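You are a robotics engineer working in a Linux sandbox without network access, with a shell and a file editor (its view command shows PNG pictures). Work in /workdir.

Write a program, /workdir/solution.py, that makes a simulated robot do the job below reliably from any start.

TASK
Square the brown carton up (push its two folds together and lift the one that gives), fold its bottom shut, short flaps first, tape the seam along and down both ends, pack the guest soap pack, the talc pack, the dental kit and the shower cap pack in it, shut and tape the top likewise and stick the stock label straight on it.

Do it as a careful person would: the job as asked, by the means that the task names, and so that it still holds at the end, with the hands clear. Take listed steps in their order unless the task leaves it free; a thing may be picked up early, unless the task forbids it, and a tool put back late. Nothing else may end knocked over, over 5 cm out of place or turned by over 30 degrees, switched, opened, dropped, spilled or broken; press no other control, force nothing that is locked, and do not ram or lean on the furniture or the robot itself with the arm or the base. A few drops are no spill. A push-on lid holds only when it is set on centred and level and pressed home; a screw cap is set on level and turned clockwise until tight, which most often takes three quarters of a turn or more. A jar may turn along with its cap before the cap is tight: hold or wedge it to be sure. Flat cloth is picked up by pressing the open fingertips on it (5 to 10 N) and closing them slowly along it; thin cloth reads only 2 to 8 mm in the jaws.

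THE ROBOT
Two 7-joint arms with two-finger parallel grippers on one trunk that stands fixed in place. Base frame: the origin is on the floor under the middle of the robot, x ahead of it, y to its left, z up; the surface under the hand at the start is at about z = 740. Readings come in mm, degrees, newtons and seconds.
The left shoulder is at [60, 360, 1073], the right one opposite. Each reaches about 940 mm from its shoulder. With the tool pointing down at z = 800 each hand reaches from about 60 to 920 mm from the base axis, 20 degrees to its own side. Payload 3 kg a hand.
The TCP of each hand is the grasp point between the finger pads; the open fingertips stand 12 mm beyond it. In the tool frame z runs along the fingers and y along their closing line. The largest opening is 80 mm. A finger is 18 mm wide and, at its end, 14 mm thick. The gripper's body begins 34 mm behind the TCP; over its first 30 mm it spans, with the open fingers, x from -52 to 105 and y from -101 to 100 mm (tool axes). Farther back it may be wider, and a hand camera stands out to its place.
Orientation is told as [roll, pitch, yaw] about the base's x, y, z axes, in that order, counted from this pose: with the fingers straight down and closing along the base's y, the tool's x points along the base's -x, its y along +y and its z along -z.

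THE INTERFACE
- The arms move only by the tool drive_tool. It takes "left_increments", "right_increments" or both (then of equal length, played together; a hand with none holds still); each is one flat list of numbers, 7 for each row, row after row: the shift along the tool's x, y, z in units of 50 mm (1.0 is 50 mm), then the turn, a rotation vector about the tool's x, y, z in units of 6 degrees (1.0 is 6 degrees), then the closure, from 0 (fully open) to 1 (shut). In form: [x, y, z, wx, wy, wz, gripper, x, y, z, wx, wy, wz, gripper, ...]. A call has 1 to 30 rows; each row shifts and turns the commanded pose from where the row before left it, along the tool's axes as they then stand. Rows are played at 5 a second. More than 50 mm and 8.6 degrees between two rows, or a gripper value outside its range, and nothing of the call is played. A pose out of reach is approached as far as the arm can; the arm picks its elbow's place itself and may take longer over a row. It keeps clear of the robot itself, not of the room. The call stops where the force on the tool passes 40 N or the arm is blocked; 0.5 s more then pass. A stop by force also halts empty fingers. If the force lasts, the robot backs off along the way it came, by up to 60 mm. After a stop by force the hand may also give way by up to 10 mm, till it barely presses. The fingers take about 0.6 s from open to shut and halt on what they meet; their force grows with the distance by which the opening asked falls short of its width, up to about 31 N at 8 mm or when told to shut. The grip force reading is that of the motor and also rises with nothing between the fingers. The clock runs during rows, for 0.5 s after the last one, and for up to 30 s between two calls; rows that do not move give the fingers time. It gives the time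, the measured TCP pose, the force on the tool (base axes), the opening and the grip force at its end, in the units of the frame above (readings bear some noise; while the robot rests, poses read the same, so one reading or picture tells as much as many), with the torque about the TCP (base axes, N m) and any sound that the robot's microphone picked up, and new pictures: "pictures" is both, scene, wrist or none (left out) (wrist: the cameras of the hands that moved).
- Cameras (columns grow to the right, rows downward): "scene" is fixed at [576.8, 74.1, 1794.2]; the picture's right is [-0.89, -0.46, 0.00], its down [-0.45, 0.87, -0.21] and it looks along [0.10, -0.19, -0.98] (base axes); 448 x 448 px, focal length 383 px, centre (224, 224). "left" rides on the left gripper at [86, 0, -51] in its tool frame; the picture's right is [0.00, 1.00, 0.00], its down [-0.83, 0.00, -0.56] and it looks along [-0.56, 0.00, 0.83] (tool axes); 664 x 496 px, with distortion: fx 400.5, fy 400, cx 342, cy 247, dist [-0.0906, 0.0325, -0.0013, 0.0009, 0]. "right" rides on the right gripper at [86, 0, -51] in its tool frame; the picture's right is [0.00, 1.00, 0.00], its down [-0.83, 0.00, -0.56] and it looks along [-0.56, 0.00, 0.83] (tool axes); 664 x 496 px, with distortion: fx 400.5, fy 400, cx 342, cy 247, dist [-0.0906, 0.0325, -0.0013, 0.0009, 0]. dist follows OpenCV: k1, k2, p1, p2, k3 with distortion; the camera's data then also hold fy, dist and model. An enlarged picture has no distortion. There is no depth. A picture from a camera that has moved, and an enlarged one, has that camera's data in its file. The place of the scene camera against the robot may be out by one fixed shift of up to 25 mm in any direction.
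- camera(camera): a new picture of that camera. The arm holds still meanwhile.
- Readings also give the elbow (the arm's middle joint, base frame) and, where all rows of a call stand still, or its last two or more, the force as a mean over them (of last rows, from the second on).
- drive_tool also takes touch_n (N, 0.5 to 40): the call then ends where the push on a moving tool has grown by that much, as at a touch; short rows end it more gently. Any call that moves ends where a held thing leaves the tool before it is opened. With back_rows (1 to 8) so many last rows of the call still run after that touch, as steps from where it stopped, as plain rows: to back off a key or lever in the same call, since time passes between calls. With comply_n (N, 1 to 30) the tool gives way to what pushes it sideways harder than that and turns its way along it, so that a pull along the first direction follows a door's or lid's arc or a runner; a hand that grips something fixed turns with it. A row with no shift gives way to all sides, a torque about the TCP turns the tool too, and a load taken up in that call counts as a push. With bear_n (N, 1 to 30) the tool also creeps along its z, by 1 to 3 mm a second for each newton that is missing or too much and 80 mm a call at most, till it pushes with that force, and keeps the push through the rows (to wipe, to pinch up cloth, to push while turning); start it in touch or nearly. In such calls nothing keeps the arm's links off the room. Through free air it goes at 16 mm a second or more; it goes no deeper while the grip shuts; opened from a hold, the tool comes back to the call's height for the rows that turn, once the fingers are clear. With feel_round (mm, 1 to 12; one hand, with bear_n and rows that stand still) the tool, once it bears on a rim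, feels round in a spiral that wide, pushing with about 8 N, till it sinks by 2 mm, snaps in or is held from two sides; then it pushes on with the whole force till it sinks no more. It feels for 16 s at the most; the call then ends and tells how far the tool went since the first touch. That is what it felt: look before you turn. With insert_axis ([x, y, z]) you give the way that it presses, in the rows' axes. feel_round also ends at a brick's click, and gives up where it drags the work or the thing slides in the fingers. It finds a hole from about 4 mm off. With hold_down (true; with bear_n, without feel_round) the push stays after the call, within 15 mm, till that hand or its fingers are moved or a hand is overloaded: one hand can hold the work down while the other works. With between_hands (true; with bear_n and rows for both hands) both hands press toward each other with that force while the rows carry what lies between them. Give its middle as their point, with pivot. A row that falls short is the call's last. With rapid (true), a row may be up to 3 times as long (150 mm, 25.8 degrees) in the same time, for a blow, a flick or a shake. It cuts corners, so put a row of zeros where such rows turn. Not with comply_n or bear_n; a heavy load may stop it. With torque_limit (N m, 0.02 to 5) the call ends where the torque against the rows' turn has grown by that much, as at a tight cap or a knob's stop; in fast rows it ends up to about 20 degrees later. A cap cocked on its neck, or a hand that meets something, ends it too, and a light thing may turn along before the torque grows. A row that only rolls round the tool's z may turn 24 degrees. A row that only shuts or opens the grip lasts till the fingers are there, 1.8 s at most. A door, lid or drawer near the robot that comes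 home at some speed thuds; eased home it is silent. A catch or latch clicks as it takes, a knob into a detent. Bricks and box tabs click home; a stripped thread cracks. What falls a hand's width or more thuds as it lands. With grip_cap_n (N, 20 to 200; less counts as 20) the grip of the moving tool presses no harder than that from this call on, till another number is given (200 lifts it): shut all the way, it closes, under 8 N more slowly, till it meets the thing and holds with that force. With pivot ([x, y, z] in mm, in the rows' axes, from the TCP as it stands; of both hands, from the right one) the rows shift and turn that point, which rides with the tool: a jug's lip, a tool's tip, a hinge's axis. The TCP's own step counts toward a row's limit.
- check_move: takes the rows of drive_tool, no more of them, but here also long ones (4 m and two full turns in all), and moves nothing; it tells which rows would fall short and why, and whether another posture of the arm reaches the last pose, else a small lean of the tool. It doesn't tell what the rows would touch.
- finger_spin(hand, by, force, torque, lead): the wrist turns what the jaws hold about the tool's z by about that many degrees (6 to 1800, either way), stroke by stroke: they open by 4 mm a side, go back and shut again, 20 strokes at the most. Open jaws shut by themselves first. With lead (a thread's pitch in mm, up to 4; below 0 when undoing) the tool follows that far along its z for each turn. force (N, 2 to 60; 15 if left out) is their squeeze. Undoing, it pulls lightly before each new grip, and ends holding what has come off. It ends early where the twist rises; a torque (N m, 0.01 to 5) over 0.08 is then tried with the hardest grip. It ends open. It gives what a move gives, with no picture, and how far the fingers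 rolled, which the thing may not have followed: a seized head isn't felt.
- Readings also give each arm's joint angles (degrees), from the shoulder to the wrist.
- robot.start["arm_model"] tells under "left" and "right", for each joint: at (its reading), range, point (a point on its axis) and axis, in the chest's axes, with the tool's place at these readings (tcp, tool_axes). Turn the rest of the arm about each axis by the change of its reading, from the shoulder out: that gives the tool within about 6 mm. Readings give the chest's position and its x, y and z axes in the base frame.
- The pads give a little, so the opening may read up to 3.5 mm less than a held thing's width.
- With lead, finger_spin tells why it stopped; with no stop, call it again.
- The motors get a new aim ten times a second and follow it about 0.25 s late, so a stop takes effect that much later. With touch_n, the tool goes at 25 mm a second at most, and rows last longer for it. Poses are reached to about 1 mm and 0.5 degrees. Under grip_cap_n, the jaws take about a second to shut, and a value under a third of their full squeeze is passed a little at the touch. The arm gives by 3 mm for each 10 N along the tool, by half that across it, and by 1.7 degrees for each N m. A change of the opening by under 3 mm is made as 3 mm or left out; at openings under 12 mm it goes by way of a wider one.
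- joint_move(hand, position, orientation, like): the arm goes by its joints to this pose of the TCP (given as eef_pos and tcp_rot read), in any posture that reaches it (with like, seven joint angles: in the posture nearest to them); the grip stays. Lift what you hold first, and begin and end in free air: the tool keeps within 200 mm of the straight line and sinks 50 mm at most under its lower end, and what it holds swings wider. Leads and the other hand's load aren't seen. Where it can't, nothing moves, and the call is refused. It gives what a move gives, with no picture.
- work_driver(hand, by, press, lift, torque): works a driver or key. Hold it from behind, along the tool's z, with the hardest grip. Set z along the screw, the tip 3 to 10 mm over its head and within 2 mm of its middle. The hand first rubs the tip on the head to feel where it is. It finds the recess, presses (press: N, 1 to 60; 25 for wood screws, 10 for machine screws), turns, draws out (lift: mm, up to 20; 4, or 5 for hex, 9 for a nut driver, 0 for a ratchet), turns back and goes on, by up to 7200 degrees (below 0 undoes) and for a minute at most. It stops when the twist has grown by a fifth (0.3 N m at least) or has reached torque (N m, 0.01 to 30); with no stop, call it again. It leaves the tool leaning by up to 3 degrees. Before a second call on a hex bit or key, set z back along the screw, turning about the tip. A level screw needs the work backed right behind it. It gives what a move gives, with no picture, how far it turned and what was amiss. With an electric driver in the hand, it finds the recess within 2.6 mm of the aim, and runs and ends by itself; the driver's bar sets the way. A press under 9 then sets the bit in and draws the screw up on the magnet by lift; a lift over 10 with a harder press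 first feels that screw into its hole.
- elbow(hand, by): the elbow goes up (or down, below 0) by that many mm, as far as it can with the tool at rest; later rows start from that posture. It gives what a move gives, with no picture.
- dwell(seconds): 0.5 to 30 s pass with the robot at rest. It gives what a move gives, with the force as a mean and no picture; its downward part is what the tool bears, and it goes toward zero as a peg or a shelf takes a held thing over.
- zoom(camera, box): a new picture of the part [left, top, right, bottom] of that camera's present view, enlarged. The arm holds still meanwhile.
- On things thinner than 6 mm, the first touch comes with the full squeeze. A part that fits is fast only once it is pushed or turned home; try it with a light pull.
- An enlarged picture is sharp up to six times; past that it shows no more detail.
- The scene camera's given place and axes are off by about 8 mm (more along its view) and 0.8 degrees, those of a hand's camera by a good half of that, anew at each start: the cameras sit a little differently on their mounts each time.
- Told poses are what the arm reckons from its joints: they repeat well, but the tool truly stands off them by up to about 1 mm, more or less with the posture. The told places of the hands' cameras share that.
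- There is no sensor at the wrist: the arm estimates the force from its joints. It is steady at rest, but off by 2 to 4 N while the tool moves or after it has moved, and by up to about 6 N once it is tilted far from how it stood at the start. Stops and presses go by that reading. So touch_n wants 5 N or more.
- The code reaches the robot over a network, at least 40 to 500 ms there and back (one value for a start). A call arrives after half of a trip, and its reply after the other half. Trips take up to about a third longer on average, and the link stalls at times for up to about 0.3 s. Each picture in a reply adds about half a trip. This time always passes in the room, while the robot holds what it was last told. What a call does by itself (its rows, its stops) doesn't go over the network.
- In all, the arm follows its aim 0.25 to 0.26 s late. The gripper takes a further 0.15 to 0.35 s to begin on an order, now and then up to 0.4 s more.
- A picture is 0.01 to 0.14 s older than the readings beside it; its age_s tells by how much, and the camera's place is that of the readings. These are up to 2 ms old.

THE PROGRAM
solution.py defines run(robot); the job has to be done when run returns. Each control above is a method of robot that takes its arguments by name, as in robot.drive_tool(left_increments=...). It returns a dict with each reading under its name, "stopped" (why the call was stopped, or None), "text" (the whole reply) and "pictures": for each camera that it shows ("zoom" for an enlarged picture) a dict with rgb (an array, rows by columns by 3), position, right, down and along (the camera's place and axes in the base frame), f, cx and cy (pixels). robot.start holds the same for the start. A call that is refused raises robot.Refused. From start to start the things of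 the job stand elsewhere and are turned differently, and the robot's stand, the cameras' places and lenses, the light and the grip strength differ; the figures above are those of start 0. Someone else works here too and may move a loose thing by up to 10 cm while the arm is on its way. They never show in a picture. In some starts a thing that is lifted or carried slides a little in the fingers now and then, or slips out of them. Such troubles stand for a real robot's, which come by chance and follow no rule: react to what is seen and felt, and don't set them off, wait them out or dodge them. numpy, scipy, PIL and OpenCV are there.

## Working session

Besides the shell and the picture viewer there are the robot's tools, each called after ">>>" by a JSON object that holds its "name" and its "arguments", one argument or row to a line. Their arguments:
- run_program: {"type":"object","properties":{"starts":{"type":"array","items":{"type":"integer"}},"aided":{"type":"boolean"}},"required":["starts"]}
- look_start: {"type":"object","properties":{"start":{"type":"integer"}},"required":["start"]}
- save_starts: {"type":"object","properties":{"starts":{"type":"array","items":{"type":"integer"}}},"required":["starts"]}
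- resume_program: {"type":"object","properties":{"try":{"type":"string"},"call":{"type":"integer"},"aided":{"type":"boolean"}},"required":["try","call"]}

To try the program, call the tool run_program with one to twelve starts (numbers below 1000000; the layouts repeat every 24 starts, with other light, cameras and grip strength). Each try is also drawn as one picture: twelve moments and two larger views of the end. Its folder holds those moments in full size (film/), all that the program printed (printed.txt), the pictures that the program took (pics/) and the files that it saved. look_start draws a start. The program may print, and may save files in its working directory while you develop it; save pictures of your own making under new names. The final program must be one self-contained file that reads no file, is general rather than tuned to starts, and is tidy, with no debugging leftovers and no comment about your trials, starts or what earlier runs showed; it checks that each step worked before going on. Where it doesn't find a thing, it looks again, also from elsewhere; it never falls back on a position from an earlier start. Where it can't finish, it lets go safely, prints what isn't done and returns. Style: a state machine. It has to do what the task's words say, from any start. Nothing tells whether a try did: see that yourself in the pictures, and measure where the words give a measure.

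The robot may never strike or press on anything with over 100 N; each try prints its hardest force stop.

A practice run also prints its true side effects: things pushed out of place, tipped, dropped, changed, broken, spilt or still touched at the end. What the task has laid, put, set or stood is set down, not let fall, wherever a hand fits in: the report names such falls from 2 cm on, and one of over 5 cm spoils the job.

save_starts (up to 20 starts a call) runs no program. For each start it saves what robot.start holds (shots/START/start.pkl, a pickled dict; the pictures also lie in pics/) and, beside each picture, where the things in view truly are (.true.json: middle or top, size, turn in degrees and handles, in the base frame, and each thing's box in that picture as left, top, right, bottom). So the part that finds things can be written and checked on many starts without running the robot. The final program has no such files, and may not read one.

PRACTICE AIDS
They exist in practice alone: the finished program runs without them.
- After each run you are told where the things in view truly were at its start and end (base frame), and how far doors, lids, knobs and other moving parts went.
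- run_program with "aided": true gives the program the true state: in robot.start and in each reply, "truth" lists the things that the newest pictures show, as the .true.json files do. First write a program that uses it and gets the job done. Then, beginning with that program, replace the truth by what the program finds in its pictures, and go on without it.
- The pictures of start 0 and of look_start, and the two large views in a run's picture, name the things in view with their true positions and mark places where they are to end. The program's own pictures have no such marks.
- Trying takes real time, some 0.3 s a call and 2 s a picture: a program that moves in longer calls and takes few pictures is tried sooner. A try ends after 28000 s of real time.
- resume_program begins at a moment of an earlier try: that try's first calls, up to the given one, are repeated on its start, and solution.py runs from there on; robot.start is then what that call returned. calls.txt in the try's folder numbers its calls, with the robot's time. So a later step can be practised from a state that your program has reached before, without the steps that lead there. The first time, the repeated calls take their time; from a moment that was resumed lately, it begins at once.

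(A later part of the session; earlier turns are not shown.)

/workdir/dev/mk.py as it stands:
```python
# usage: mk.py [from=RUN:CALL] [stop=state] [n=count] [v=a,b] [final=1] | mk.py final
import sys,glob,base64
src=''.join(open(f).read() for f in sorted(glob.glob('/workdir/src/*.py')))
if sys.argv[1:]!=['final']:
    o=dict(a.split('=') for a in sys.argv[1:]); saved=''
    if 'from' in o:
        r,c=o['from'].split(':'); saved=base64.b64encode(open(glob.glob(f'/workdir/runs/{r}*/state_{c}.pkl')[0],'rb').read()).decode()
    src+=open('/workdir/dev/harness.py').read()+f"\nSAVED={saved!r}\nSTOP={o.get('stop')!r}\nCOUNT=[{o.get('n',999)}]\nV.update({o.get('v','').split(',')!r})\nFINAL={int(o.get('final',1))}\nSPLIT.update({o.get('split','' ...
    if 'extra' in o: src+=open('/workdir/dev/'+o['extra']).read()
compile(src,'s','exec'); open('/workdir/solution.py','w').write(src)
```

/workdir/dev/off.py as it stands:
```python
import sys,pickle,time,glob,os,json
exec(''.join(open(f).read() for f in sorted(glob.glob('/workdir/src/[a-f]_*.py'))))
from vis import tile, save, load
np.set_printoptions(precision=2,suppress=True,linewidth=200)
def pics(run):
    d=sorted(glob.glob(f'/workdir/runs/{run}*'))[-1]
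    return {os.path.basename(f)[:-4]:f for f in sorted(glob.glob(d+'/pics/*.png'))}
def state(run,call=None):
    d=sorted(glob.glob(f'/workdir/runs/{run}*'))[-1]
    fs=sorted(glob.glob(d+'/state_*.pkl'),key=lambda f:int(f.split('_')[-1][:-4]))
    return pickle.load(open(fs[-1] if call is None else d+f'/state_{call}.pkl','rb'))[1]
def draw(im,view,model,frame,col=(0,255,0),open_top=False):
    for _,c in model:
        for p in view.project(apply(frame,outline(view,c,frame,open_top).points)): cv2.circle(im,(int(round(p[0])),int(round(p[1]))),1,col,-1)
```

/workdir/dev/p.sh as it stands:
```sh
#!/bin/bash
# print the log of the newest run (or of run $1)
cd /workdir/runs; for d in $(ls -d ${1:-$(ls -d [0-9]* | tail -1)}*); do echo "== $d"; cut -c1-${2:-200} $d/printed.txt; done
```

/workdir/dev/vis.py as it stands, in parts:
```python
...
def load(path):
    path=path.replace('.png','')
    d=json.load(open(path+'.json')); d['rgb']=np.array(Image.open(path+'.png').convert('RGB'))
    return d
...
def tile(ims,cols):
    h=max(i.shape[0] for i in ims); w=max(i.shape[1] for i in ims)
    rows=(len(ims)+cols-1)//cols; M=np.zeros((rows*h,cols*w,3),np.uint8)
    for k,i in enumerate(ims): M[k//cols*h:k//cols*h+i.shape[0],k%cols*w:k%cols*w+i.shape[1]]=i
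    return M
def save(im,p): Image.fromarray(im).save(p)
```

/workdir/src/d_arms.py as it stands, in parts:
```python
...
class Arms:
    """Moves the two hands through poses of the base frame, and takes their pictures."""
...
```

>>> {"name": "resume_program", "arguments": {
  "try": "060_start6",
  "call": 256,
  "aided": true
}}

```text
start 6: the program ran to its end; ended at 812 s after 94 calls; force stops 0; side effects: none; picture: runs/062_start6/film.png
truly, at the start (base frame, mm): brown carton middle [594.0, -94.0, 742.0], turned -78.0 degrees; guest soap pack middle [638.0, 109.0, 756.0], turned 29.0 degrees; brown carton inside top [551.0, -104.0, 818.0], turned -78.0 degrees; talc pack middle [518.0, 127.0, 757.0], turned -121.0 degrees; dental kit middle [556.0, 240.0, 754.0], turned -16.0 degrees; shower cap pack middle [693.0, 293.0, 754.0], turned 89.0 degrees; stock label middle [818.0, 93.0, 815.0], turned -61.0 degrees; brown carton back bottom flap middle [538.0, -259.0, 751.0], turned to 0.0 degrees (shut 90.0, open 0.0); brown carton back wall middle [625.0, -241.0, 751.0], turned to 178.0 degrees (shut 90.0, open 0.0); brown carton front bottom flap middle [508.0, -113.0, 742.0], turned to 0.0 degrees (shut 90.0, open 0.0); brown carton left bottom flap middle [504.0, -78.0, 748.0], turned to 0.0 degrees (shut 90.0, open 0.0); brown carton left wall middle [587.0, -60.0, 748.0], turned to 2.0 degrees (shut 90.0, open 0.0); brown carton back top flap middle [712.0, -223.0, 751.0], turned to 0.0 degrees (shut 90.0, open 0.0); brown carton front top flap middle [681.0, -76.0, 742.0], turned to 0.0 degrees (shut 90.0, open 0.0); brown carton left top flap middle [670.0, -43.0, 748.0], turned to 0.0 degrees (shut 90.0, open 0.0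); blue tape gun middle [701.0, -497.0, 769.0], turned 4.0 degrees
truly, at the end (base frame, mm): brown carton middle [645.0, -255.0, 792.0], turned -174.0 degrees; stock label middle [665.0, -107.0, 844.0], turned 8.0 degrees; brown carton front top flap middle [641.0, -217.0, 843.0], turned to 90.2 degrees (shut 90.0, open 0.0); brown carton back top flap middle [631.0, -140.0, 843.0], turned to 90.1 degrees (shut 90.0, open 0.0); brown carton back wall middle [627.0, -102.0, 792.0], turned to 91.1 degrees (shut 90.0, open 0.0); brown carton left top flap middle [709.0, -172.0, 839.0], turned to 89.9 degrees (shut 90.0, open 0.0); brown carton right top flap middle [563.0, -185.0, 839.0], turned to 89.9 degrees (shut 90.0, open 0.0); blue tape gun middle [707.0, -498.0, 769.0], turned 3.0 degrees; brown carton left wall middle [747.0, -167.0, 792.0], turned to 88.9 degrees (shut 90.0, open 0.0); brown carton right wall middle [525.0, -190.0, 792.0], turned to 88.9 degrees (shut 90.0, open 0.0); brown carton front bottom flap middle [641.0, -217.0, 742.0], turned to 90.0 degrees (shut 90.0, open 0.0); brown carton back bottom flap middle [631.0, -140.0, 742.0], turned to 90.0 degrees (shut 90.0, open 0.0); label feeder middle [840.0, 105.0, 777.0], turned -61.0 degrees
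truly, parts that move: brown carton back bottom flap turns from 90 (shut) to 0 (open) degrees: 0 at the start, 0 to 90 on the way, 90 at the end; brown carton back wall turns from 90 (shut) to 0 (open) degrees: 178 at the start, 91.1 to 178 on the way, 91.1 at the end; brown carton front bottom flap turns from 90 (shut) to 0 (open) degrees: 0 at the start, 0 to 90 on the way, 90 at the end; brown carton left bottom flap turns from 90 (shut) to 0 (open) degrees: 0 at the start, 0 to 89.7 on the way, 89.7 at the end; brown carton left wall turns from 90 (shut) to 0 (open) degrees: 2 at the start, 2 to 88.9 on the way, 88.9 at the end; brown carton back top flap turns from 90 (shut) to 0 (open) degrees: 0 at the start, -30 to 90.3 on the way, 90.1 at the end; brown carton front top flap turns from 90 (shut) to 0 (open) degrees: 0 at the start, -35.2 to 90.3 on the way, 90.2 at the end; brown carton left top flap turns from 90 (shut) to 0 (open) degrees: 0 at the start, 0 to 90 on the way, 89.9 at the end
4.0 R p=[ 644. -261.  908.] e=[-0.1  0.8  0.7] F=[-2.   0.8  0.7] o=64.0  
      > bbf=89.9 btf=43 W=91.2 ftf=41.5 ltf=87.3 rbf=89.7 rtf=87.4 C=[647.0, -253.0, 792.0] -175.0 tilt 90
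    #266 L p=[619.  13. 986.] e=[ 0.1 -0.8  0.8] F=[ 0.4 -1.5 -0.6] o=64.0 R p=[ 655. -376.  986.] e=[0.3 0.7 0.7] F=[-1.6 -1.1  1.1] o=64.0  
      > bbf=89.9 btf=43 W=91.2 ftf=41.5 ltf=87.3 rbf=89.7 rtf=87.4 C=[647.0, -253.0, 792.0] -175.0 tilt 90
    #267 L p=[ 549. -190.  954.] e=[-0.4 -0.   1. ] F=[-0.7 -0.4  0.3] o=80.0 R p=[ 656. -506.  986.] e=[ 0.2 -0.2 -0.2] F=[-1.3 -0.2  0.8] o=80.0  
      > bbf=89.9 btf=43 W=91.2 ftf=41.5 ltf=87.3 rbf=89.7 rtf=87.4 C=[647.0, -253.0, 792.0] -175.0 tilt 90
    #268 L p=[ 549. -190.  900.] e=[0.  0.1 0. ] F=[-1.7 -0.5  2.6] o=76.0  
      > bbf=89.9 btf=46.9 W=91.2 ftf=41.5 ltf=87.3 rbf=89.7 rtf=87.6 C=[647.0, -253.0, 792.0] -175.0 tilt 90
    #269 L p=[ 550. -190.  895.] e=[ 0.3 -0.1  0.8] F=[-1.  -1.   4.8] o=66.2  
      > bbf=89.9 btf=53.4 W=91.2 ftf=47.6 ltf=87.7 rbf=89.7 rtf=88 C=[648.0, -253.0, 792.0] -175.0 tilt 90
    #270 L p=[ 549. -190.  888.] e=[ 0.  -0.3  1. ] F=[-1.5 -0.4  6. ] o=57.5  
      > bbf=90 btf=61.2 W=91.2 ftf=56 ltf=88.1 rbf=89.7 rtf=88.4 C=[648.0, -253.0, 792.0] -175.0 tilt 90
    #271 L p=[ 549. -190.  882.] e=[-0.2 -0.6  2. ] F=[-1.7 -1.4  6.7] o=49.5  
      > bbf=90 btf=68.1 W=91.2 ftf=63.3 ltf=88.5 rbf=89.7 rtf=88.7 C=[647.0, -253.0, 792.0] -175.0 tilt 90
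    #272 L p=[ 549. -190.  876.] e=[-0.1 -0.6  3.4] F=[-1.7  0.5  9.1] o=42.2  
      > bbf=90 btf=74.7 W=91.2 ftf=71.4 ltf=88.9 rbf=89.7 rtf=89 C=[648.0, -253.0, 792.0] -175.0 tilt 90
    #273 L p=[ 549. -190.  869.] e=[ 0.  -0.5  5.1] F=[-1.4  0.1 10.3] o=37.8  
      > bbf=90 btf=81.6 W=91.2 ftf=79.5 ltf=89.2 rbf=89.7 rtf=89.3 C=[648.0, -253.0, 792.0] -175.0 tilt 90
    #274 L p=[ 549. -191.  859.] e=[ 0.  -1.2  5.5] F=[-2.5  1.  12.7] o=37.0  
      > bbf=90 btf=90.3 W=91.2 ftf=90.1 ltf=90 rbf=89.7 rtf=90 C=[648.0, -253.0, 792.0] -175.0 tilt 90
[take_gun] call 274 t=642
[tape] call 280 t=655
[put_gun_back] call 314 t=732
[label] call 318 t=744
    carton [ 638.1 -178.3] 5.3 s=0.58 | bbf=90 btf=90.3 W=91.1 fbf=90 ftf=90.2 ltf=90 rtf=90 C=[648.0, -253.0, 792.0] -175.0 tilt 90
[smooth_label] call 336 t=784
    carton [ 634.5 -180.2] 6.2 s=0.56 | bbf=90 btf=90.1 W=91.1 fbf=90 ftf=90.2 ltf=89.9 rtf=89.9 C=[645.0, -255.0, 792.0] -174.0 tilt 90
END 349 810.5
bbf=90 btf=90.1 W=91.1 fbf=90 ftf=90.2 ltf=89.9 rtf=89.9 C=[645.0, -255.0, 792.0] -174.0 tilt 90
```

```bash
cd /workdir; ls runs/062_start6/pics | tail; cd dev; python3 - <<'E'
from vis import *
import glob
fs=sorted(glob.glob('/workdir/runs/062_start6/pics/*.png'))
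fs=[f for f in fs if 'scene' not in f][-5:]+fs[-1:]
ims=[]
for f in fs:
    im=load(f)['rgb']
    if 'scene' in f: im=cv2.resize(im[200:330,210:384],(664,496),interpolation=cv2.INTER_CUBIC)
    ims.append(cv2.resize(im,(498,372)))
save(tile(ims,3),'m1.png'); print(fs)
E
```

```text
376_right.json
376_right.png
380_left.json
380_left.png
405_left.json
405_left.png
406_right.json
406_right.png
407_scene.json
407_scene.png
['/workdir/runs/062_start6/pics/375_left.png', '/workdir/runs/062_start6/pics/376_right.png', '/workdir/runs/062_start6/pics/380_left.png', '/workdir/runs/062_start6/pics/405_left.png', '/workdir/runs/062_start6/pics/406_right.png', '/workdir/runs/062_start6/pics/407_scene.png']
```

View /workdir/dev/m1.png

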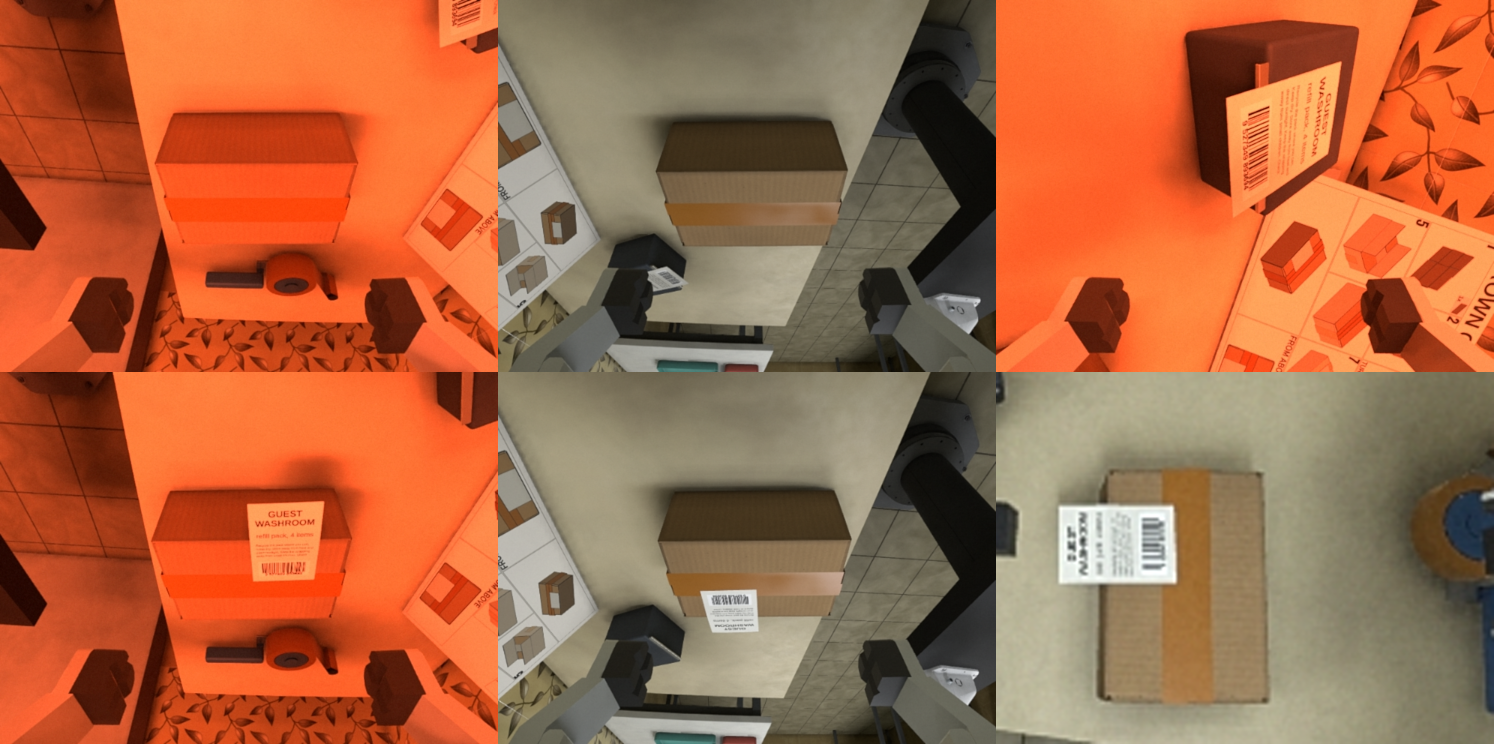

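```bash
cd /workdir; cat dev/e31.py | cut -c1-220; cat dev/e30.py | cut -c1-220; cat > dev/x2.py <<'E'
_g2=Arms.go
def _pgo(self,goals,*a,**o):
    r=_g2(self,goals,*a,**({'pictures':'both',**o} if CUR[0] in V else o))
    if CUR[0] in V:
        t=[t for t in self.robot.last if t['name']=='stock label']; print('      >',t and {k:t[0][k] for k in ('centre','yaw','tilt') if k in t[0]})
    return r
Arms.go=_pgo
E
python3 dev/mk.py from=062:318 v=label,fit extra=x2.py stop=smooth_label
```

```text
def lab(r):
    for t in r.get('truth',[]):
        if 'stock' in t['name']: print('     ',t['name'],t['centre'],t['size'],t['yaw'],t['tilt'],t['foot_top_z'])
def run(robot):
    a=Arms(robot); a.grip['left']=1
    F=pose([601,-164,846.5],turn(EZ,-1))@pose([0,37,0])
    P=42
    R=axes([cos(P),0,-sin(P)],EY)
    a.go(left=F@pose([-5,0,130],R)); print(a.now['left_joint angles'])
    for x,z in ((-5,82),(-12,70),(-22,55),(-31,38),(-38,23)):
        a.go(left=F@pose([x,0,z],R),step=5,rest=2,pictures='wrist'); st(a,f'{x} {z}',['left']); lab(a.now)
    print(a.now['left_joint angles'])
    a.go(left=F@pose([-35,0,26.5],R),grip={'left':1-9/80},rest=3,pictures='wrist'); st(a,'open',['left']); lab(a.now)
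    a.go(left=F@pose([-50,0,26.5],R),step=3,rest=2,pictures='wrist'); st(a,'back',['left']); lab(a.now)
    a.go(left=F@pose([-85,0,30],R),step=5,rest=2,pictures='wrist'); st(a,'back',['left']); lab(a.now)
def lab(r):
    for t in r.get('truth',[]):
        if 'stock' in t['name']: print('     ',t['name'],t['centre'],t['size'],t['yaw'],t['tilt'],t['foot_top_z'])
def run(robot):
    a=Arms(robot)
    a.go(left=pose([620,200,1020],DOWN))
    a.go(right=pose([600,-450,1020],DOWN))
    F=pose([818,93,815],turn(EZ,29))
    P=42
    R=axes([cos(P),0,-sin(P)],EY)
    a.go(left=F@pose([-120,0,70],R),grip={'left':.55})
    a.go(left=F@pose([-80,0,4],R),step=20)
    a.go(left=F@pose([-52,0,4],R),step=8,rest=2); st(a,'at',['left'])
    a.go(left=F@pose([-44,0,14],R),step=3,rest=2,grip={'left':.8},pictures='wrist'); st(a,'half',['left']); lab(a.now)
    a.go(left=F@pose([-40,0,19],R),step=3,rest=2); st(a,'up',['left'])
    a.jaws('left',0,pictures='wrist'); st(a,'shut',['left']); lab(a.now)
    for x,z in ((-36,30),(-28,45),(-15,65),(0,85),(0,110),(-30,140)):
        a.go(left=F@pose([x,0,z],R),step=6,rest=2,pictures='wrist'); st(a,f'{x} {z}',['left']); lab(a.now)
```

>>> {"name": "resume_program", "arguments": {
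  "try": "062_start6",
  "call": 318,
  "aided": true
}}

```text
start 6: the program ran to its end; ended at 786 s after 19 calls; force stops 0; side effects: gc label is still touched; picture: runs/063_start6/film.png
truly, at the start (base frame, mm): brown carton middle [594.0, -94.0, 742.0], turned -78.0 degrees; guest soap pack middle [638.0, 109.0, 756.0], turned 29.0 degrees; brown carton inside top [551.0, -104.0, 818.0], turned -78.0 degrees; talc pack middle [518.0, 127.0, 757.0], turned -121.0 degrees; dental kit middle [556.0, 240.0, 754.0], turned -16.0 degrees; shower cap pack middle [693.0, 293.0, 754.0], turned 89.0 degrees; stock label middle [818.0, 93.0, 815.0], turned -61.0 degrees; brown carton back bottom flap middle [538.0, -259.0, 751.0], turned to 0.0 degrees (shut 90.0, open 0.0); brown carton back wall middle [625.0, -241.0, 751.0], turned to 178.0 degrees (shut 90.0, open 0.0); brown carton front bottom flap middle [508.0, -113.0, 742.0], turned to 0.0 degrees (shut 90.0, open 0.0); brown carton left bottom flap middle [504.0, -78.0, 748.0], turned to 0.0 degrees (shut 90.0, open 0.0); brown carton left wall middle [587.0, -60.0, 748.0], turned to 2.0 degrees (shut 90.0, open 0.0); brown carton back top flap middle [712.0, -223.0, 751.0], turned to 0.0 degrees (shut 90.0, open 0.0); brown carton front top flap middle [681.0, -76.0, 742.0], turned to 0.0 degrees (shut 90.0, open 0.0); brown carton left top flap middle [670.0, -43.0, 748.0], turned to 0.0 degrees (shut 90.0, open 0.0); blue tape gun middle [701.0, -497.0, 769.0], turned 4.0 degrees
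truly, at the end (base frame, mm): brown carton middle [651.0, -253.0, 792.0], turned -175.0 degrees; stock label middle [577.0, -145.0, 907.0], turned -85.0 degrees; brown carton right top flap middle [569.0, -183.0, 839.0], turned to 89.9 degrees (shut 90.0, open 0.0); brown carton back top flap middle [638.0, -139.0, 843.0], turned to 90.2 degrees (shut 90.0, open 0.0); brown carton front top flap middle [647.0, -215.0, 843.0], turned to 90.2 degrees (shut 90.0, open 0.0); brown carton right wall middle [531.0, -187.0, 792.0], turned to 88.9 degrees (shut 90.0, open 0.0); brown carton back wall middle [634.0, -101.0, 792.0], turned to 91.1 degrees (shut 90.0, open 0.0); brown carton left top flap middle [716.0, -171.0, 839.0], turned to 89.9 degrees (shut 90.0, open 0.0); brown carton right bottom flap middle [569.0, -183.0, 745.0], turned to 89.7 degrees (shut 90.0, open 0.0); brown carton left wall middle [754.0, -167.0, 792.0], turned to 88.9 degrees (shut 90.0, open 0.0); label feeder middle [841.0, 105.0, 777.0], turned -61.0 degrees
truly, parts that move: brown carton back bottom flap turns from 90 (shut) to 0 (open) degrees: 0 at the start, 0 to 90 on the way, 90 at the end; brown carton back wall turns from 90 (shut) to 0 (open) degrees: 178 at the start, 91.1 to 178 on the way, 91.1 at the end; brown carton front bottom flap turns from 90 (shut) to 0 (open) degrees: 0 at the start, 0 to 90 on the way, 90 at the end; brown carton left bottom flap turns from 90 (shut) to 0 (open) degrees: 0 at the start, 0 to 89.7 on the way, 89.7 at the end; brown carton left wall turns from 90 (shut) to 0 (open) degrees: 2 at the start, 2 to 88.9 on the way, 88.9 at the end; brown carton back top flap turns from 90 (shut) to 0 (open) degrees: 0 at the start, -30 to 90.3 on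 the way, 90.2 at the end; brown carton front top flap turns from 90 (shut) to 0 (open) degrees: 0 at the start, -35.2 to 90.3 on the way, 90.2 at the end; brown carton left top flap turns from 90 (shut) to 0 (open) degrees: 0 at the start, 0 to 90 on the way, 89.9 at the end
 1.2   0.5 198.5] F=[-2.  -0.3  1.2] o=79.8  
      > {'centre': [818.0, 93.0, 815.0], 'yaw': -61.0, 'tilt': 0}
    fit card [ 640.9 -176.5] 5.6 s=0.67 moved 6.4
    carton [ 640.9 -176.5] 5.6 s=0.67 | bbf=90 btf=90.3 W=91.1 ftf=90.2 ltf=90 rtf=90 C=[648.0, -253.0, 792.0] -175.0 tilt 90
    #322 R p=[ 657. -517. 1254.] e=[ 0.1 -0.7 -1. ] F=[-0.6 -0.6  0.8] o=79.8  
      > {'centre': [818.0, 93.0, 815.0], 'yaw': -61.0, 'tilt': 0}
    #323 L p=[714.  35. 885.] e=[0.6 0.4 0.4] F=[-0.4  0.1  1.4] o=80.0  
      > {'centre': [818.0, 93.0, 815.0], 'yaw': -61.0, 'tilt': 0}
    fit light [820.9  94.7] 29.5 s=0.72 moved 3.7
    #325 L p=[752.  54. 820.] e=[ 0.5 -0.9  0.5] F=[-2.7  0.5  2.3] o=36.5  
      > {'centre': [818.0, 93.0, 815.0], 'yaw': -61.0, 'tilt': 0}
    #326 L p=[776.  68. 819.] e=[-0.2 -0.6 -0.4] F=[-2.5  0.   1.3] o=36.5  
      > {'centre': [818.0, 93.0, 815.0], 'yaw': -61.0, 'tilt': 0}
    #327 L p=[779.  70. 830.] e=[-3.2 -3.4  0.6] F=[-9.1 -2.5  2.3] o=17.0  
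      > {'centre': [819.0, 93.0, 821.0], 'yaw': -61.0, 'tilt': 0}
    #328 L p=[786.  75. 833.] e=[ 0.1 -0.  -0.8] F=[-2.6  0.4  1.3] o=16.5  
      > {'centre': [820.0, 94.0, 825.0], 'yaw': -61.0, 'tilt': 0}
    #329 L p=[786.  75. 833.] e=[-0.4 -0.4 -0.8] F=[-3.2  0.1  1.4] o=0.5  
      > {'centre': [822.0, 95.0, 829.0], 'yaw': -61.0, 'tilt': 1}
    #330 L p=[804.  85. 964.] e=[ 0.7  0.5 -1. ] F=[-1.7  0.2  0.7] o=0.5  
      > {'centre': [827.0, 98.0, 929.0], 'yaw': -61.0, 'tilt': 53}
    #331 L p=[ 633. -141.  976.] e=[ 0.6 -0.5  0. ] F=[-1.4  1.4  1.2] o=0.5  
      > {'centre': [659.0, -138.0, 942.0], 'yaw': -85.0, 'tilt': 52}
    #332 L p=[ 598. -142.  872.] e=[-1.   1.1  0.3] F=[-0.9  0.6  7.9] o=0.5  
      > {'centre': [640.0, -139.0, 863.0], 'yaw': -85.0, 'tilt': 15}
    #333 L p=[ 602. -142.  872.] e=[-0.3  1.  -0.5] F=[-4.1  0.   4.7] o=8.8  
      > {'centre': [642.0, -138.0, 860.0], 'yaw': -85.0, 'tilt': 16}
    #334 L p=[ 588. -143.  872.] e=[ 0.3  1.2 -1. ] F=[-0.8  0.5  2.2] o=8.8  
      > {'centre': [628.0, -140.0, 860.0], 'yaw': -85.0, 'tilt': 16}
    #335 L p=[ 554. -147.  876.] e=[ 1.2  0.9 -0.7] F=[-1.   0.8  0.7] o=8.8  
      > {'centre': [594.0, -143.0, 862.0], 'yaw': -85.0, 'tilt': 18}
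    #336 L p=[ 554. -147.  945.] e=[ 0.8  1.2 -1.3] F=[-1.5  1.2  0.4] o=8.8  
      > {'centre': [576.0, -145.0, 907.0], 'yaw': -85.0, 'tilt': 54}
STOP at smooth_label 336
END 336 785.8
btf=90.2 W=91.1 ftf=90.2 ltf=89.9 rbf=89.7 rtf=89.9 C=[651.0, -253.0, 792.0] -175.0 tilt 90
```

```bash
cd /workdir; dev/p.sh 063 170 | head -8; ls runs/063_start6/pics | grep left.png; cd dev; python3 - <<'E'
from vis import *
import glob
fs=sorted(glob.glob('/workdir/runs/063_start6/pics/*left.png'))
fs=[fs[i] for i in (-11,-10,-8,-7,-5,-3)]
ims=[]
for f in fs:
    g=load(f)['rgb'].astype(float); g=g/np.percentile(g.reshape(-1,3),97,axis=0)*230; im=g.clip(0,255).astype(np.uint8)
    ims.append(cv2.resize(im,(498,372)))
save(tile(ims,3),'m1.png'); print(fs)
E
cd ..; for r in 040 041 042 043; do head -c 1800 runs/${r}*/printed.txt | grep -A1 -E "^\[(at|half|up|shut|-|0|open|back)" | cut -c1-150; done
```

```text
== 063_start6
[label] call 318 t=743
    #319 L p=[ 617.   24. 1056.] e=[-0.4  0.5  0. ] F=[-0.2 -2.1 -0.2] o=80.0 R p=[ 657. -386. 1254.] e=[  1.2   0.5 198.5] F=[-2.  -0.3  1.2] o=79.8  
      > {'centre': [818.0, 93.0, 815.0], 'yaw': -61.0, 'tilt': 0}
    fit card [ 640.9 -176.5] 5.6 s=0.67 moved 6.4
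    carton [ 640.9 -176.5] 5.6 s=0.67 | bbf=90 btf=90.3 W=91.1 ftf=90.2 ltf=90 rtf=90 C=[648.0, -253.0, 792.0] -175.0 tilt 90
    #322 R p=[ 657. -517. 1254.] e=[ 0.1 -0.7 -1. ] F=[-0.6 -0.6  0.8] o=79.8  
      > {'centre': [818.0, 93.0, 815.0], 'yaw': -61.0, 'tilt': 0}
376_left.png
377_left.png
380_left.png
381_left.png
382_left.png
383_left.png
384_left.png
385_left.png
386_left.png
387_left.png
388_left.png
389_left.png
390_left.png
391_left.png
392_left.png
393_left.png
['/workdir/runs/063_start6/pics/383_left.png', '/workdir/runs/063_start6/pics/384_left.png', '/workdir/runs/063_start6/pics/386_left.png', '/workdir/runs/063_start6/pics/387_left.png', '/workdir/runs/063_start6/pics/389_left.png', '/workdir/runs/063_start6/pics/391_left.png']
[at] t=778.6 L: p=[776.6  70.3 813.8] e=[0.6 0.6 0.8] F=[-1.9 -0.4  0.9] o=39.8 R: p=[ 600.1 -450.3 1020.1] e=[ 0.1 -0.3  0.1] F=[-0.5  0.8  1.6] o=56
      stock label [818.0, 93.0, 815.0] [76.0, 114.0, 0.0] -61.0 0 [814.0, 816.0]
[shut] t=780.4 L: p=[778.8  70.9 826.8] e=[ 2.8  1.2 13.8] F=[-3.2  3.8 16.6] o=6.0 R: p=[ 599.6 -450.3 1020.5] e=[-0.4 -0.3  0.5] F=[-0.1  0.4  1.7] 
      stock label [819.0, 93.0, 822.0] [76.0, 114.0, 0.0] -61.0 0 [815.0, 830.0]
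[at] t=770.5 L: p=[772.2  68.  819.1] e=[-0.3  0.2  0.1] F=[-2.3  0.5  0.9] o=35.8
[half] t=772.6 L: p=[776.7  69.5 830.1] e=[-2.8 -2.2  1.1] F=[-10.7  -1.5   1.5] o=16.5
      stock label [818.0, 93.0, 821.0] [76.0, 114.0, 0.0] -61.0 0 [815.0, 827.0]
[up] t=774.4 L: p=[783.3  74.3 834.3] e=[0.3 0.7 0.3] F=[-3.4  0.2  1.3] o=15.8
[shut] t=776.1 L: p=[783.   74.3 834.2] e=[-0.   0.7  0.2] F=[-3.3  0.7  1.3] o=0.5
      stock label [822.0, 95.0, 828.0] [76.0, 114.0, 0.0] -61.0 0 [815.0, 841.0]
[-36 30] t=777.7 L: p=[787.   75.9 845. ] e=[0.5 0.4 0. ] F=[-2.1  0.2  1. ] o=0.5
      stock label [825.0, 97.0, 833.0] [76.0, 114.0, 0.0] -61.0 16 [815.0, 852.0]
[-28 45] t=779.5 L: p=[794.   80.  860.4] e=[0.5 0.6 0.4] F=[-2.4  0.4  0.6] o=0.5
      stock label [830.0, 100.0, 841.0] [76.0, 114.0, 0.0] -61.0 27 [815.0, 867.0]
[-15 65] t=781.5 L: p=[805.4  86.1 880.2] e=[0.5 0.4 0.2] F=[-2.5  0.4  1.4] o=0.5
      stock label [837.0, 103.0, 851.0] [76.0, 114.0, 0.0] -61.0 40 [815.0, 887.0]
[0 85] t=783.7 L: p=[818.6  94.2 900.2] e=[0.6 1.2 0.2] F=[-2.4  0.9  1.2] o=0.5
      stock label [843.0, 107.0, 864.0] [76.0, 114.0, 0.0] -61.0 53 [820.0, 907.0]
[0 110] t=785.9 L: p=[818.3  94.1 925.2] e=[0.3 1.1 0.2] F=[-2.6  0.8 -0.5] o=0.5
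      stock label [843.0, 108.0, 889.0] [76.0, 114.0, 0.0] -61.0 52 [845.0, 932.0]
[-30 140] t=788.7 L: p=[792.4  79.7 954.9] e=[ 0.6  1.2 -0.1] F=[-1.3  0.3  0.6] o=0.5
      stock label [817.0, 93.0, 918.0] [76.0, 114.0, 0.0] -61.0 53 [875.0, 962.0]
[-5 82] t=794.2 L: p=[ 596.6 -127.5  929.6] e=[-0.  -0.6  1.1] F=[-1.9 -1.1  2.9] o=0.5
      stock label [624.0, -128.0, 893.0] [76.0, 114.0, 0.0] -91.0 53 [849.0, 937.0]
[-12 70] t=796.0 L: p=[ 589.2 -127.5  917.9] e=[-0.4 -0.7  1.4] F=[-0.6  0.1  2.3] o=0.5
      stock label [622.0, -129.0, 885.0] [76.0, 114.0, 0.0] -91.0 46 [845.0, 925.0]
[-22 55] t=798.1 L: p=[ 579.3 -126.9  902.4] e=[-0.3 -0.3  0.9] F=[0.1 0.6 2.3] o=0.5
      stock label [618.0, -128.0, 877.0] [76.0, 114.0, 0.0] -91.0 35 [845.0, 910.0]
[-31 38] t=800.1 L: p=[ 570.2 -126.6  885.2] e=[-0.5 -0.1  0.7] F=[-1.4  0.1  1.3] o=0.5
      stock label [612.0, -128.0, 868.0] [76.0, 114.0, 0.0] -91.0 24 [845.0, 892.0]
[-38 23] t=802.1 L: p=[ 564.1 -126.9  871.7] e=[ 0.4 -0.6  2.2] F=[ 1.  -1.1  5.5] o=0.5
      stock label [608.0, -128.0, 862.0] [76.0, 114.0, 0.0] -91.0 10 [845.0, 879.0]
--
[open] t=803.7 L: p=[ 565.7 -126.7  873.8] e=[-1.  -0.3  0.8] F=[-3.  -0.5  1.9] o=8.8
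      stock label [607.0, -128.0, 861.0] [76.0, 114.0, 0.0] -91.0 17 [845.0, 877.0]
[back] t=805.9 L: p=[ 551.9 -127.   874. ] e=[ 0.2 -0.9  1. ] F=[-0.2 -0.4  1.9] o=8.8
      stock label [605.0, -128.0, 857.0] [76.0, 114.0, 0.0] -91.0 13 [845.0, 869.0]
[back] t=808.7 L: p=[ 517.1 -126.8  877.1] e=[ 0.4 -1.3  0.6] F=[-0.3 -0.1  1.8] o=8.8
      stock label [603.0, -128.0, 845.0] [76.0, 114.0, 0.0] -91.0 0 [845.0, 845.0]
```

View /workdir/dev/m1.png

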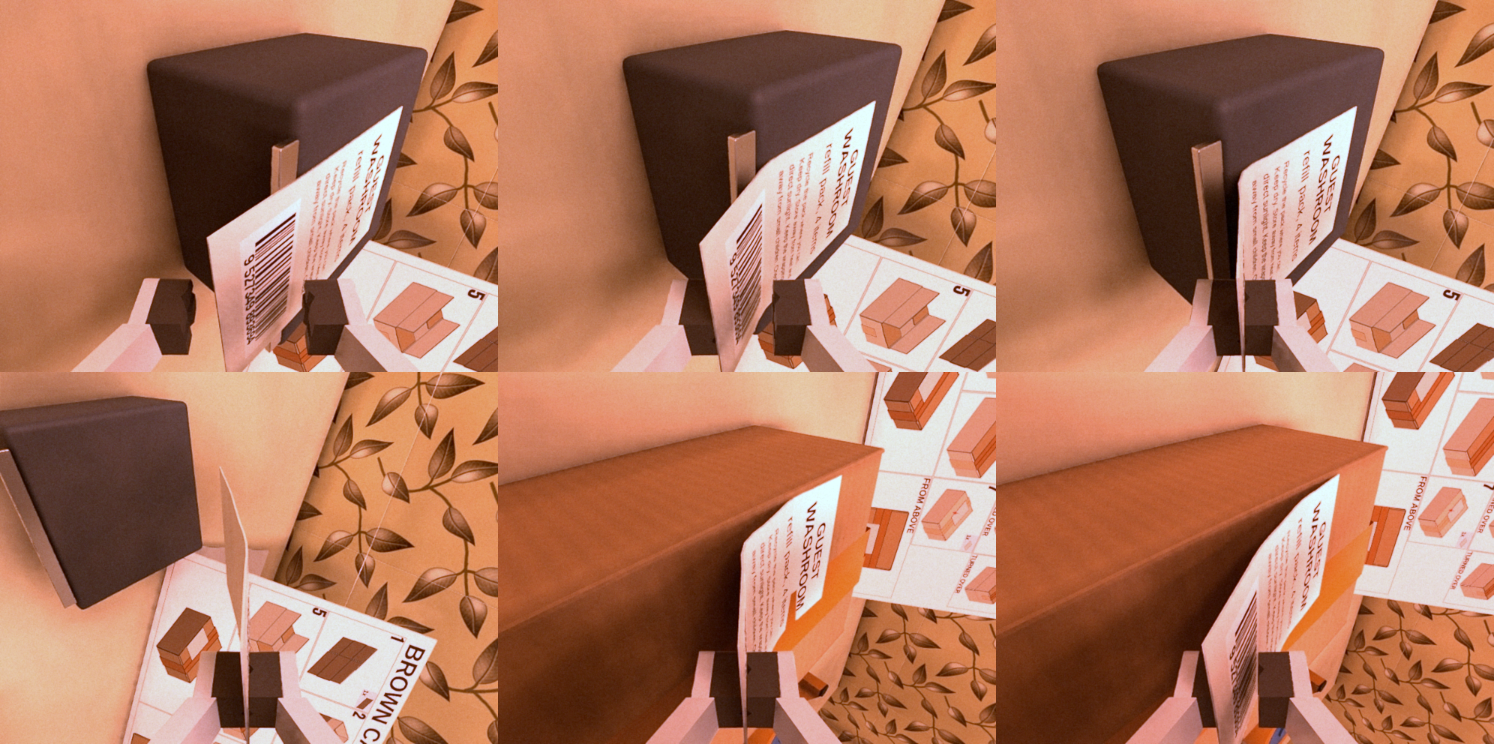

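```bash
cd /workdir; sed -n 310,322p runs/062_start6/calls.txt; head -3 runs/062_start6/calls.txt; cd dev; python3 - <<'E'
from off import *
for c in (314,318):
    st=state('062',c); print(st['arms']['aim']['right'][:3,3], st['arms']['aim']['left'][:3,3])
E
```

```text
310 723.8 s drive_tool
311 725.8 s drive_tool
312 727.6 s drive_tool
313 729.8 s drive_tool
314 732.5 s drive_tool
315 737.6 s drive_tool
316 740.1 s drive_tool
317 742.2 s drive_tool
318 744.5 s drive_tool
319 747.8 s drive_tool
320 748.0 s camera
321 748.4 s camera
322 750.2 s drive_tool
1 2.8 s drive_tool
2 3.0 s camera
3 3.3 s camera
[ 509.6 -355.8 1110.9] [652.8  47.2 963.1]
[ 678.6 -517.3 1031.2] [652.8  47.2 963.1]
```

```bash
cd /workdir; sed -n 312,322p runs/063_start6/calls.txt; diff <(head -318 runs/062_start6/calls.txt) <(head -318 runs/063_start6/calls.txt) | head -20; python3 -c "
import json
for r in ('062','063'):
    import glob
    for f in sorted(glob.glob(f'runs/{r}*/pics/37[5-7]_*.json')):
        if 'true' in f: continue
        d=json.load(open(f)); print(f,d.get('position'))
"
```

```text
312 727.6 s drive_tool
313 729.8 s drive_tool
314 732.5 s drive_tool
315 736.4 s drive_tool
316 738.7 s drive_tool
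317 740.8 s drive_tool
318 743.0 s drive_tool
319 746.4 s drive_tool
320 746.9 s camera
321 747.2 s camera
322 749.1 s drive_tool
315,318c315,318
< 315 737.6 s drive_tool
< 316 740.1 s drive_tool
< 317 742.2 s drive_tool
< 318 744.5 s drive_tool
---
> 315 736.4 s drive_tool
> 316 738.7 s drive_tool
> 317 740.8 s drive_tool
> 318 743.0 s drive_tool
runs/062_start6/pics/375_left.json [608.5, 116.9, 1088.5]
runs/062_start6/pics/376_right.json [664.2, -480.2, 1088.4]
runs/063_start6/pics/376_left.json [608.2, 117.5, 1088.8]
runs/063_start6/pics/376_right.json [665.6, -479.6, 1287.2]
runs/063_start6/pics/376_scene.json [503.9, -18.5, 1769.5]
runs/063_start6/pics/377_left.json [608.4, 117.6, 1088.8]
```

```bash
cd /workdir; ls runs/063_start6 runs/063_start6/film; cd dev; python3 - <<'E'
from vis import *
import glob
ims=[]
for f in ('/workdir/runs/062_start6/pics/407_scene.png','/workdir/runs/063_start6/pics/376_scene.png',sorted(glob.glob('/workdir/runs/063_start6/pics/*scene.png'))[-1]):
    ims.append(load(f)['rgb'])
save(tile(ims,3),'m1.png')
E
```

```text
runs/063_start6:
calls.txt
film
film.png
pics
printed.txt
solution.py
state_318.pkl
state_336.pkl

runs/063_start6/film:
00_604s.png
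01_673s.png
02_746s.png
03_749s.png
04_754s.png
05_758s.png
06_762s.png
07_772s.png
08_780s.png
09_782s.png
10_786s.png
11_786s.png
```

View /workdir/dev/m1.png

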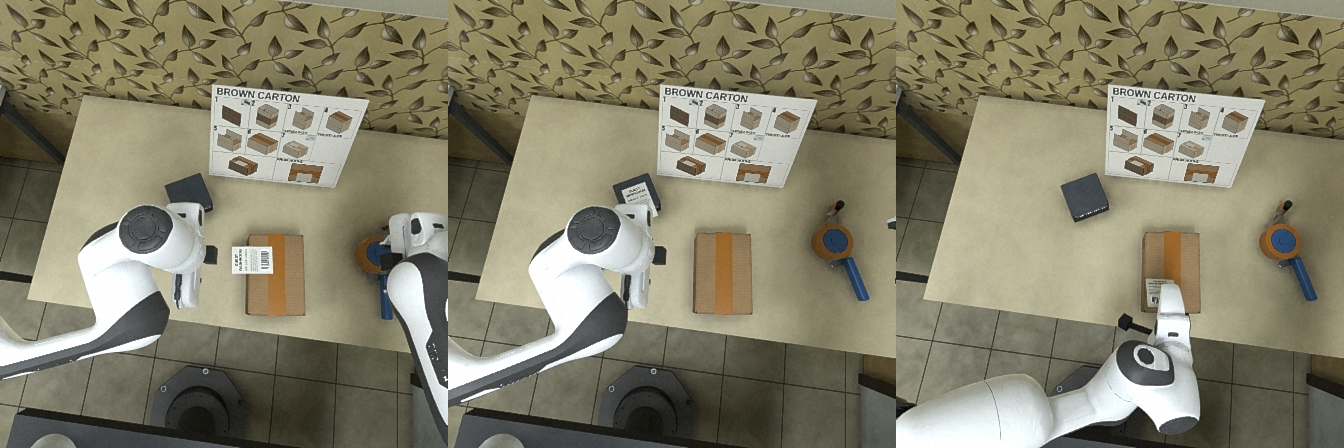

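```bash
cd /workdir; ls runs/00[1-6]*/pics | grep zoom | head; ls runs/*/pics/*zoom.png | head -20; grep -l "BROWN" -r dev/*.py | head -2; python3 - <<'E'
import json,glob
d=json.load(open(glob.glob('/workdir/runs/062_start6/pics/407_scene.true.json')[0]))
for t in (d if isinstance(d,list) else d.get('things',d)): print(t)
E
```

```text
002_zoom.json
002_zoom.png
002_zoom.json
002_zoom.png
003_zoom.json
003_zoom.png
015_zoom.json
015_zoom.png
020_zoom.json
020_zoom.png
runs/003_start0/pics/002_zoom.png
runs/004_start0/pics/002_zoom.png
runs/004_start0/pics/003_zoom.png
runs/005_start0/pics/015_zoom.png
runs/005_start0/pics/020_zoom.png
runs/009_start3/pics/003_zoom.png
runs/010_start3/pics/005_zoom.png
runs/012_start4/pics/005_zoom.png
runs/012_start4/pics/009_zoom.png
runs/012_start4/pics/013_zoom.pngTraceback (most recent call last):
  File "<stdin>", line 2, in <module>
IndexError: list index out of range
```

```bash
cd /workdir/dev; python3 - <<'E'
from vis import *
ims=[cv2.resize(load(f'/workdir/runs/{f}.png')['rgb'],(700,520)) for f in ('003_start0/pics/002_zoom','004_start0/pics/003_zoom')]
save(tile(ims,2),'m1.png')
E
```

```text
(no output)
```

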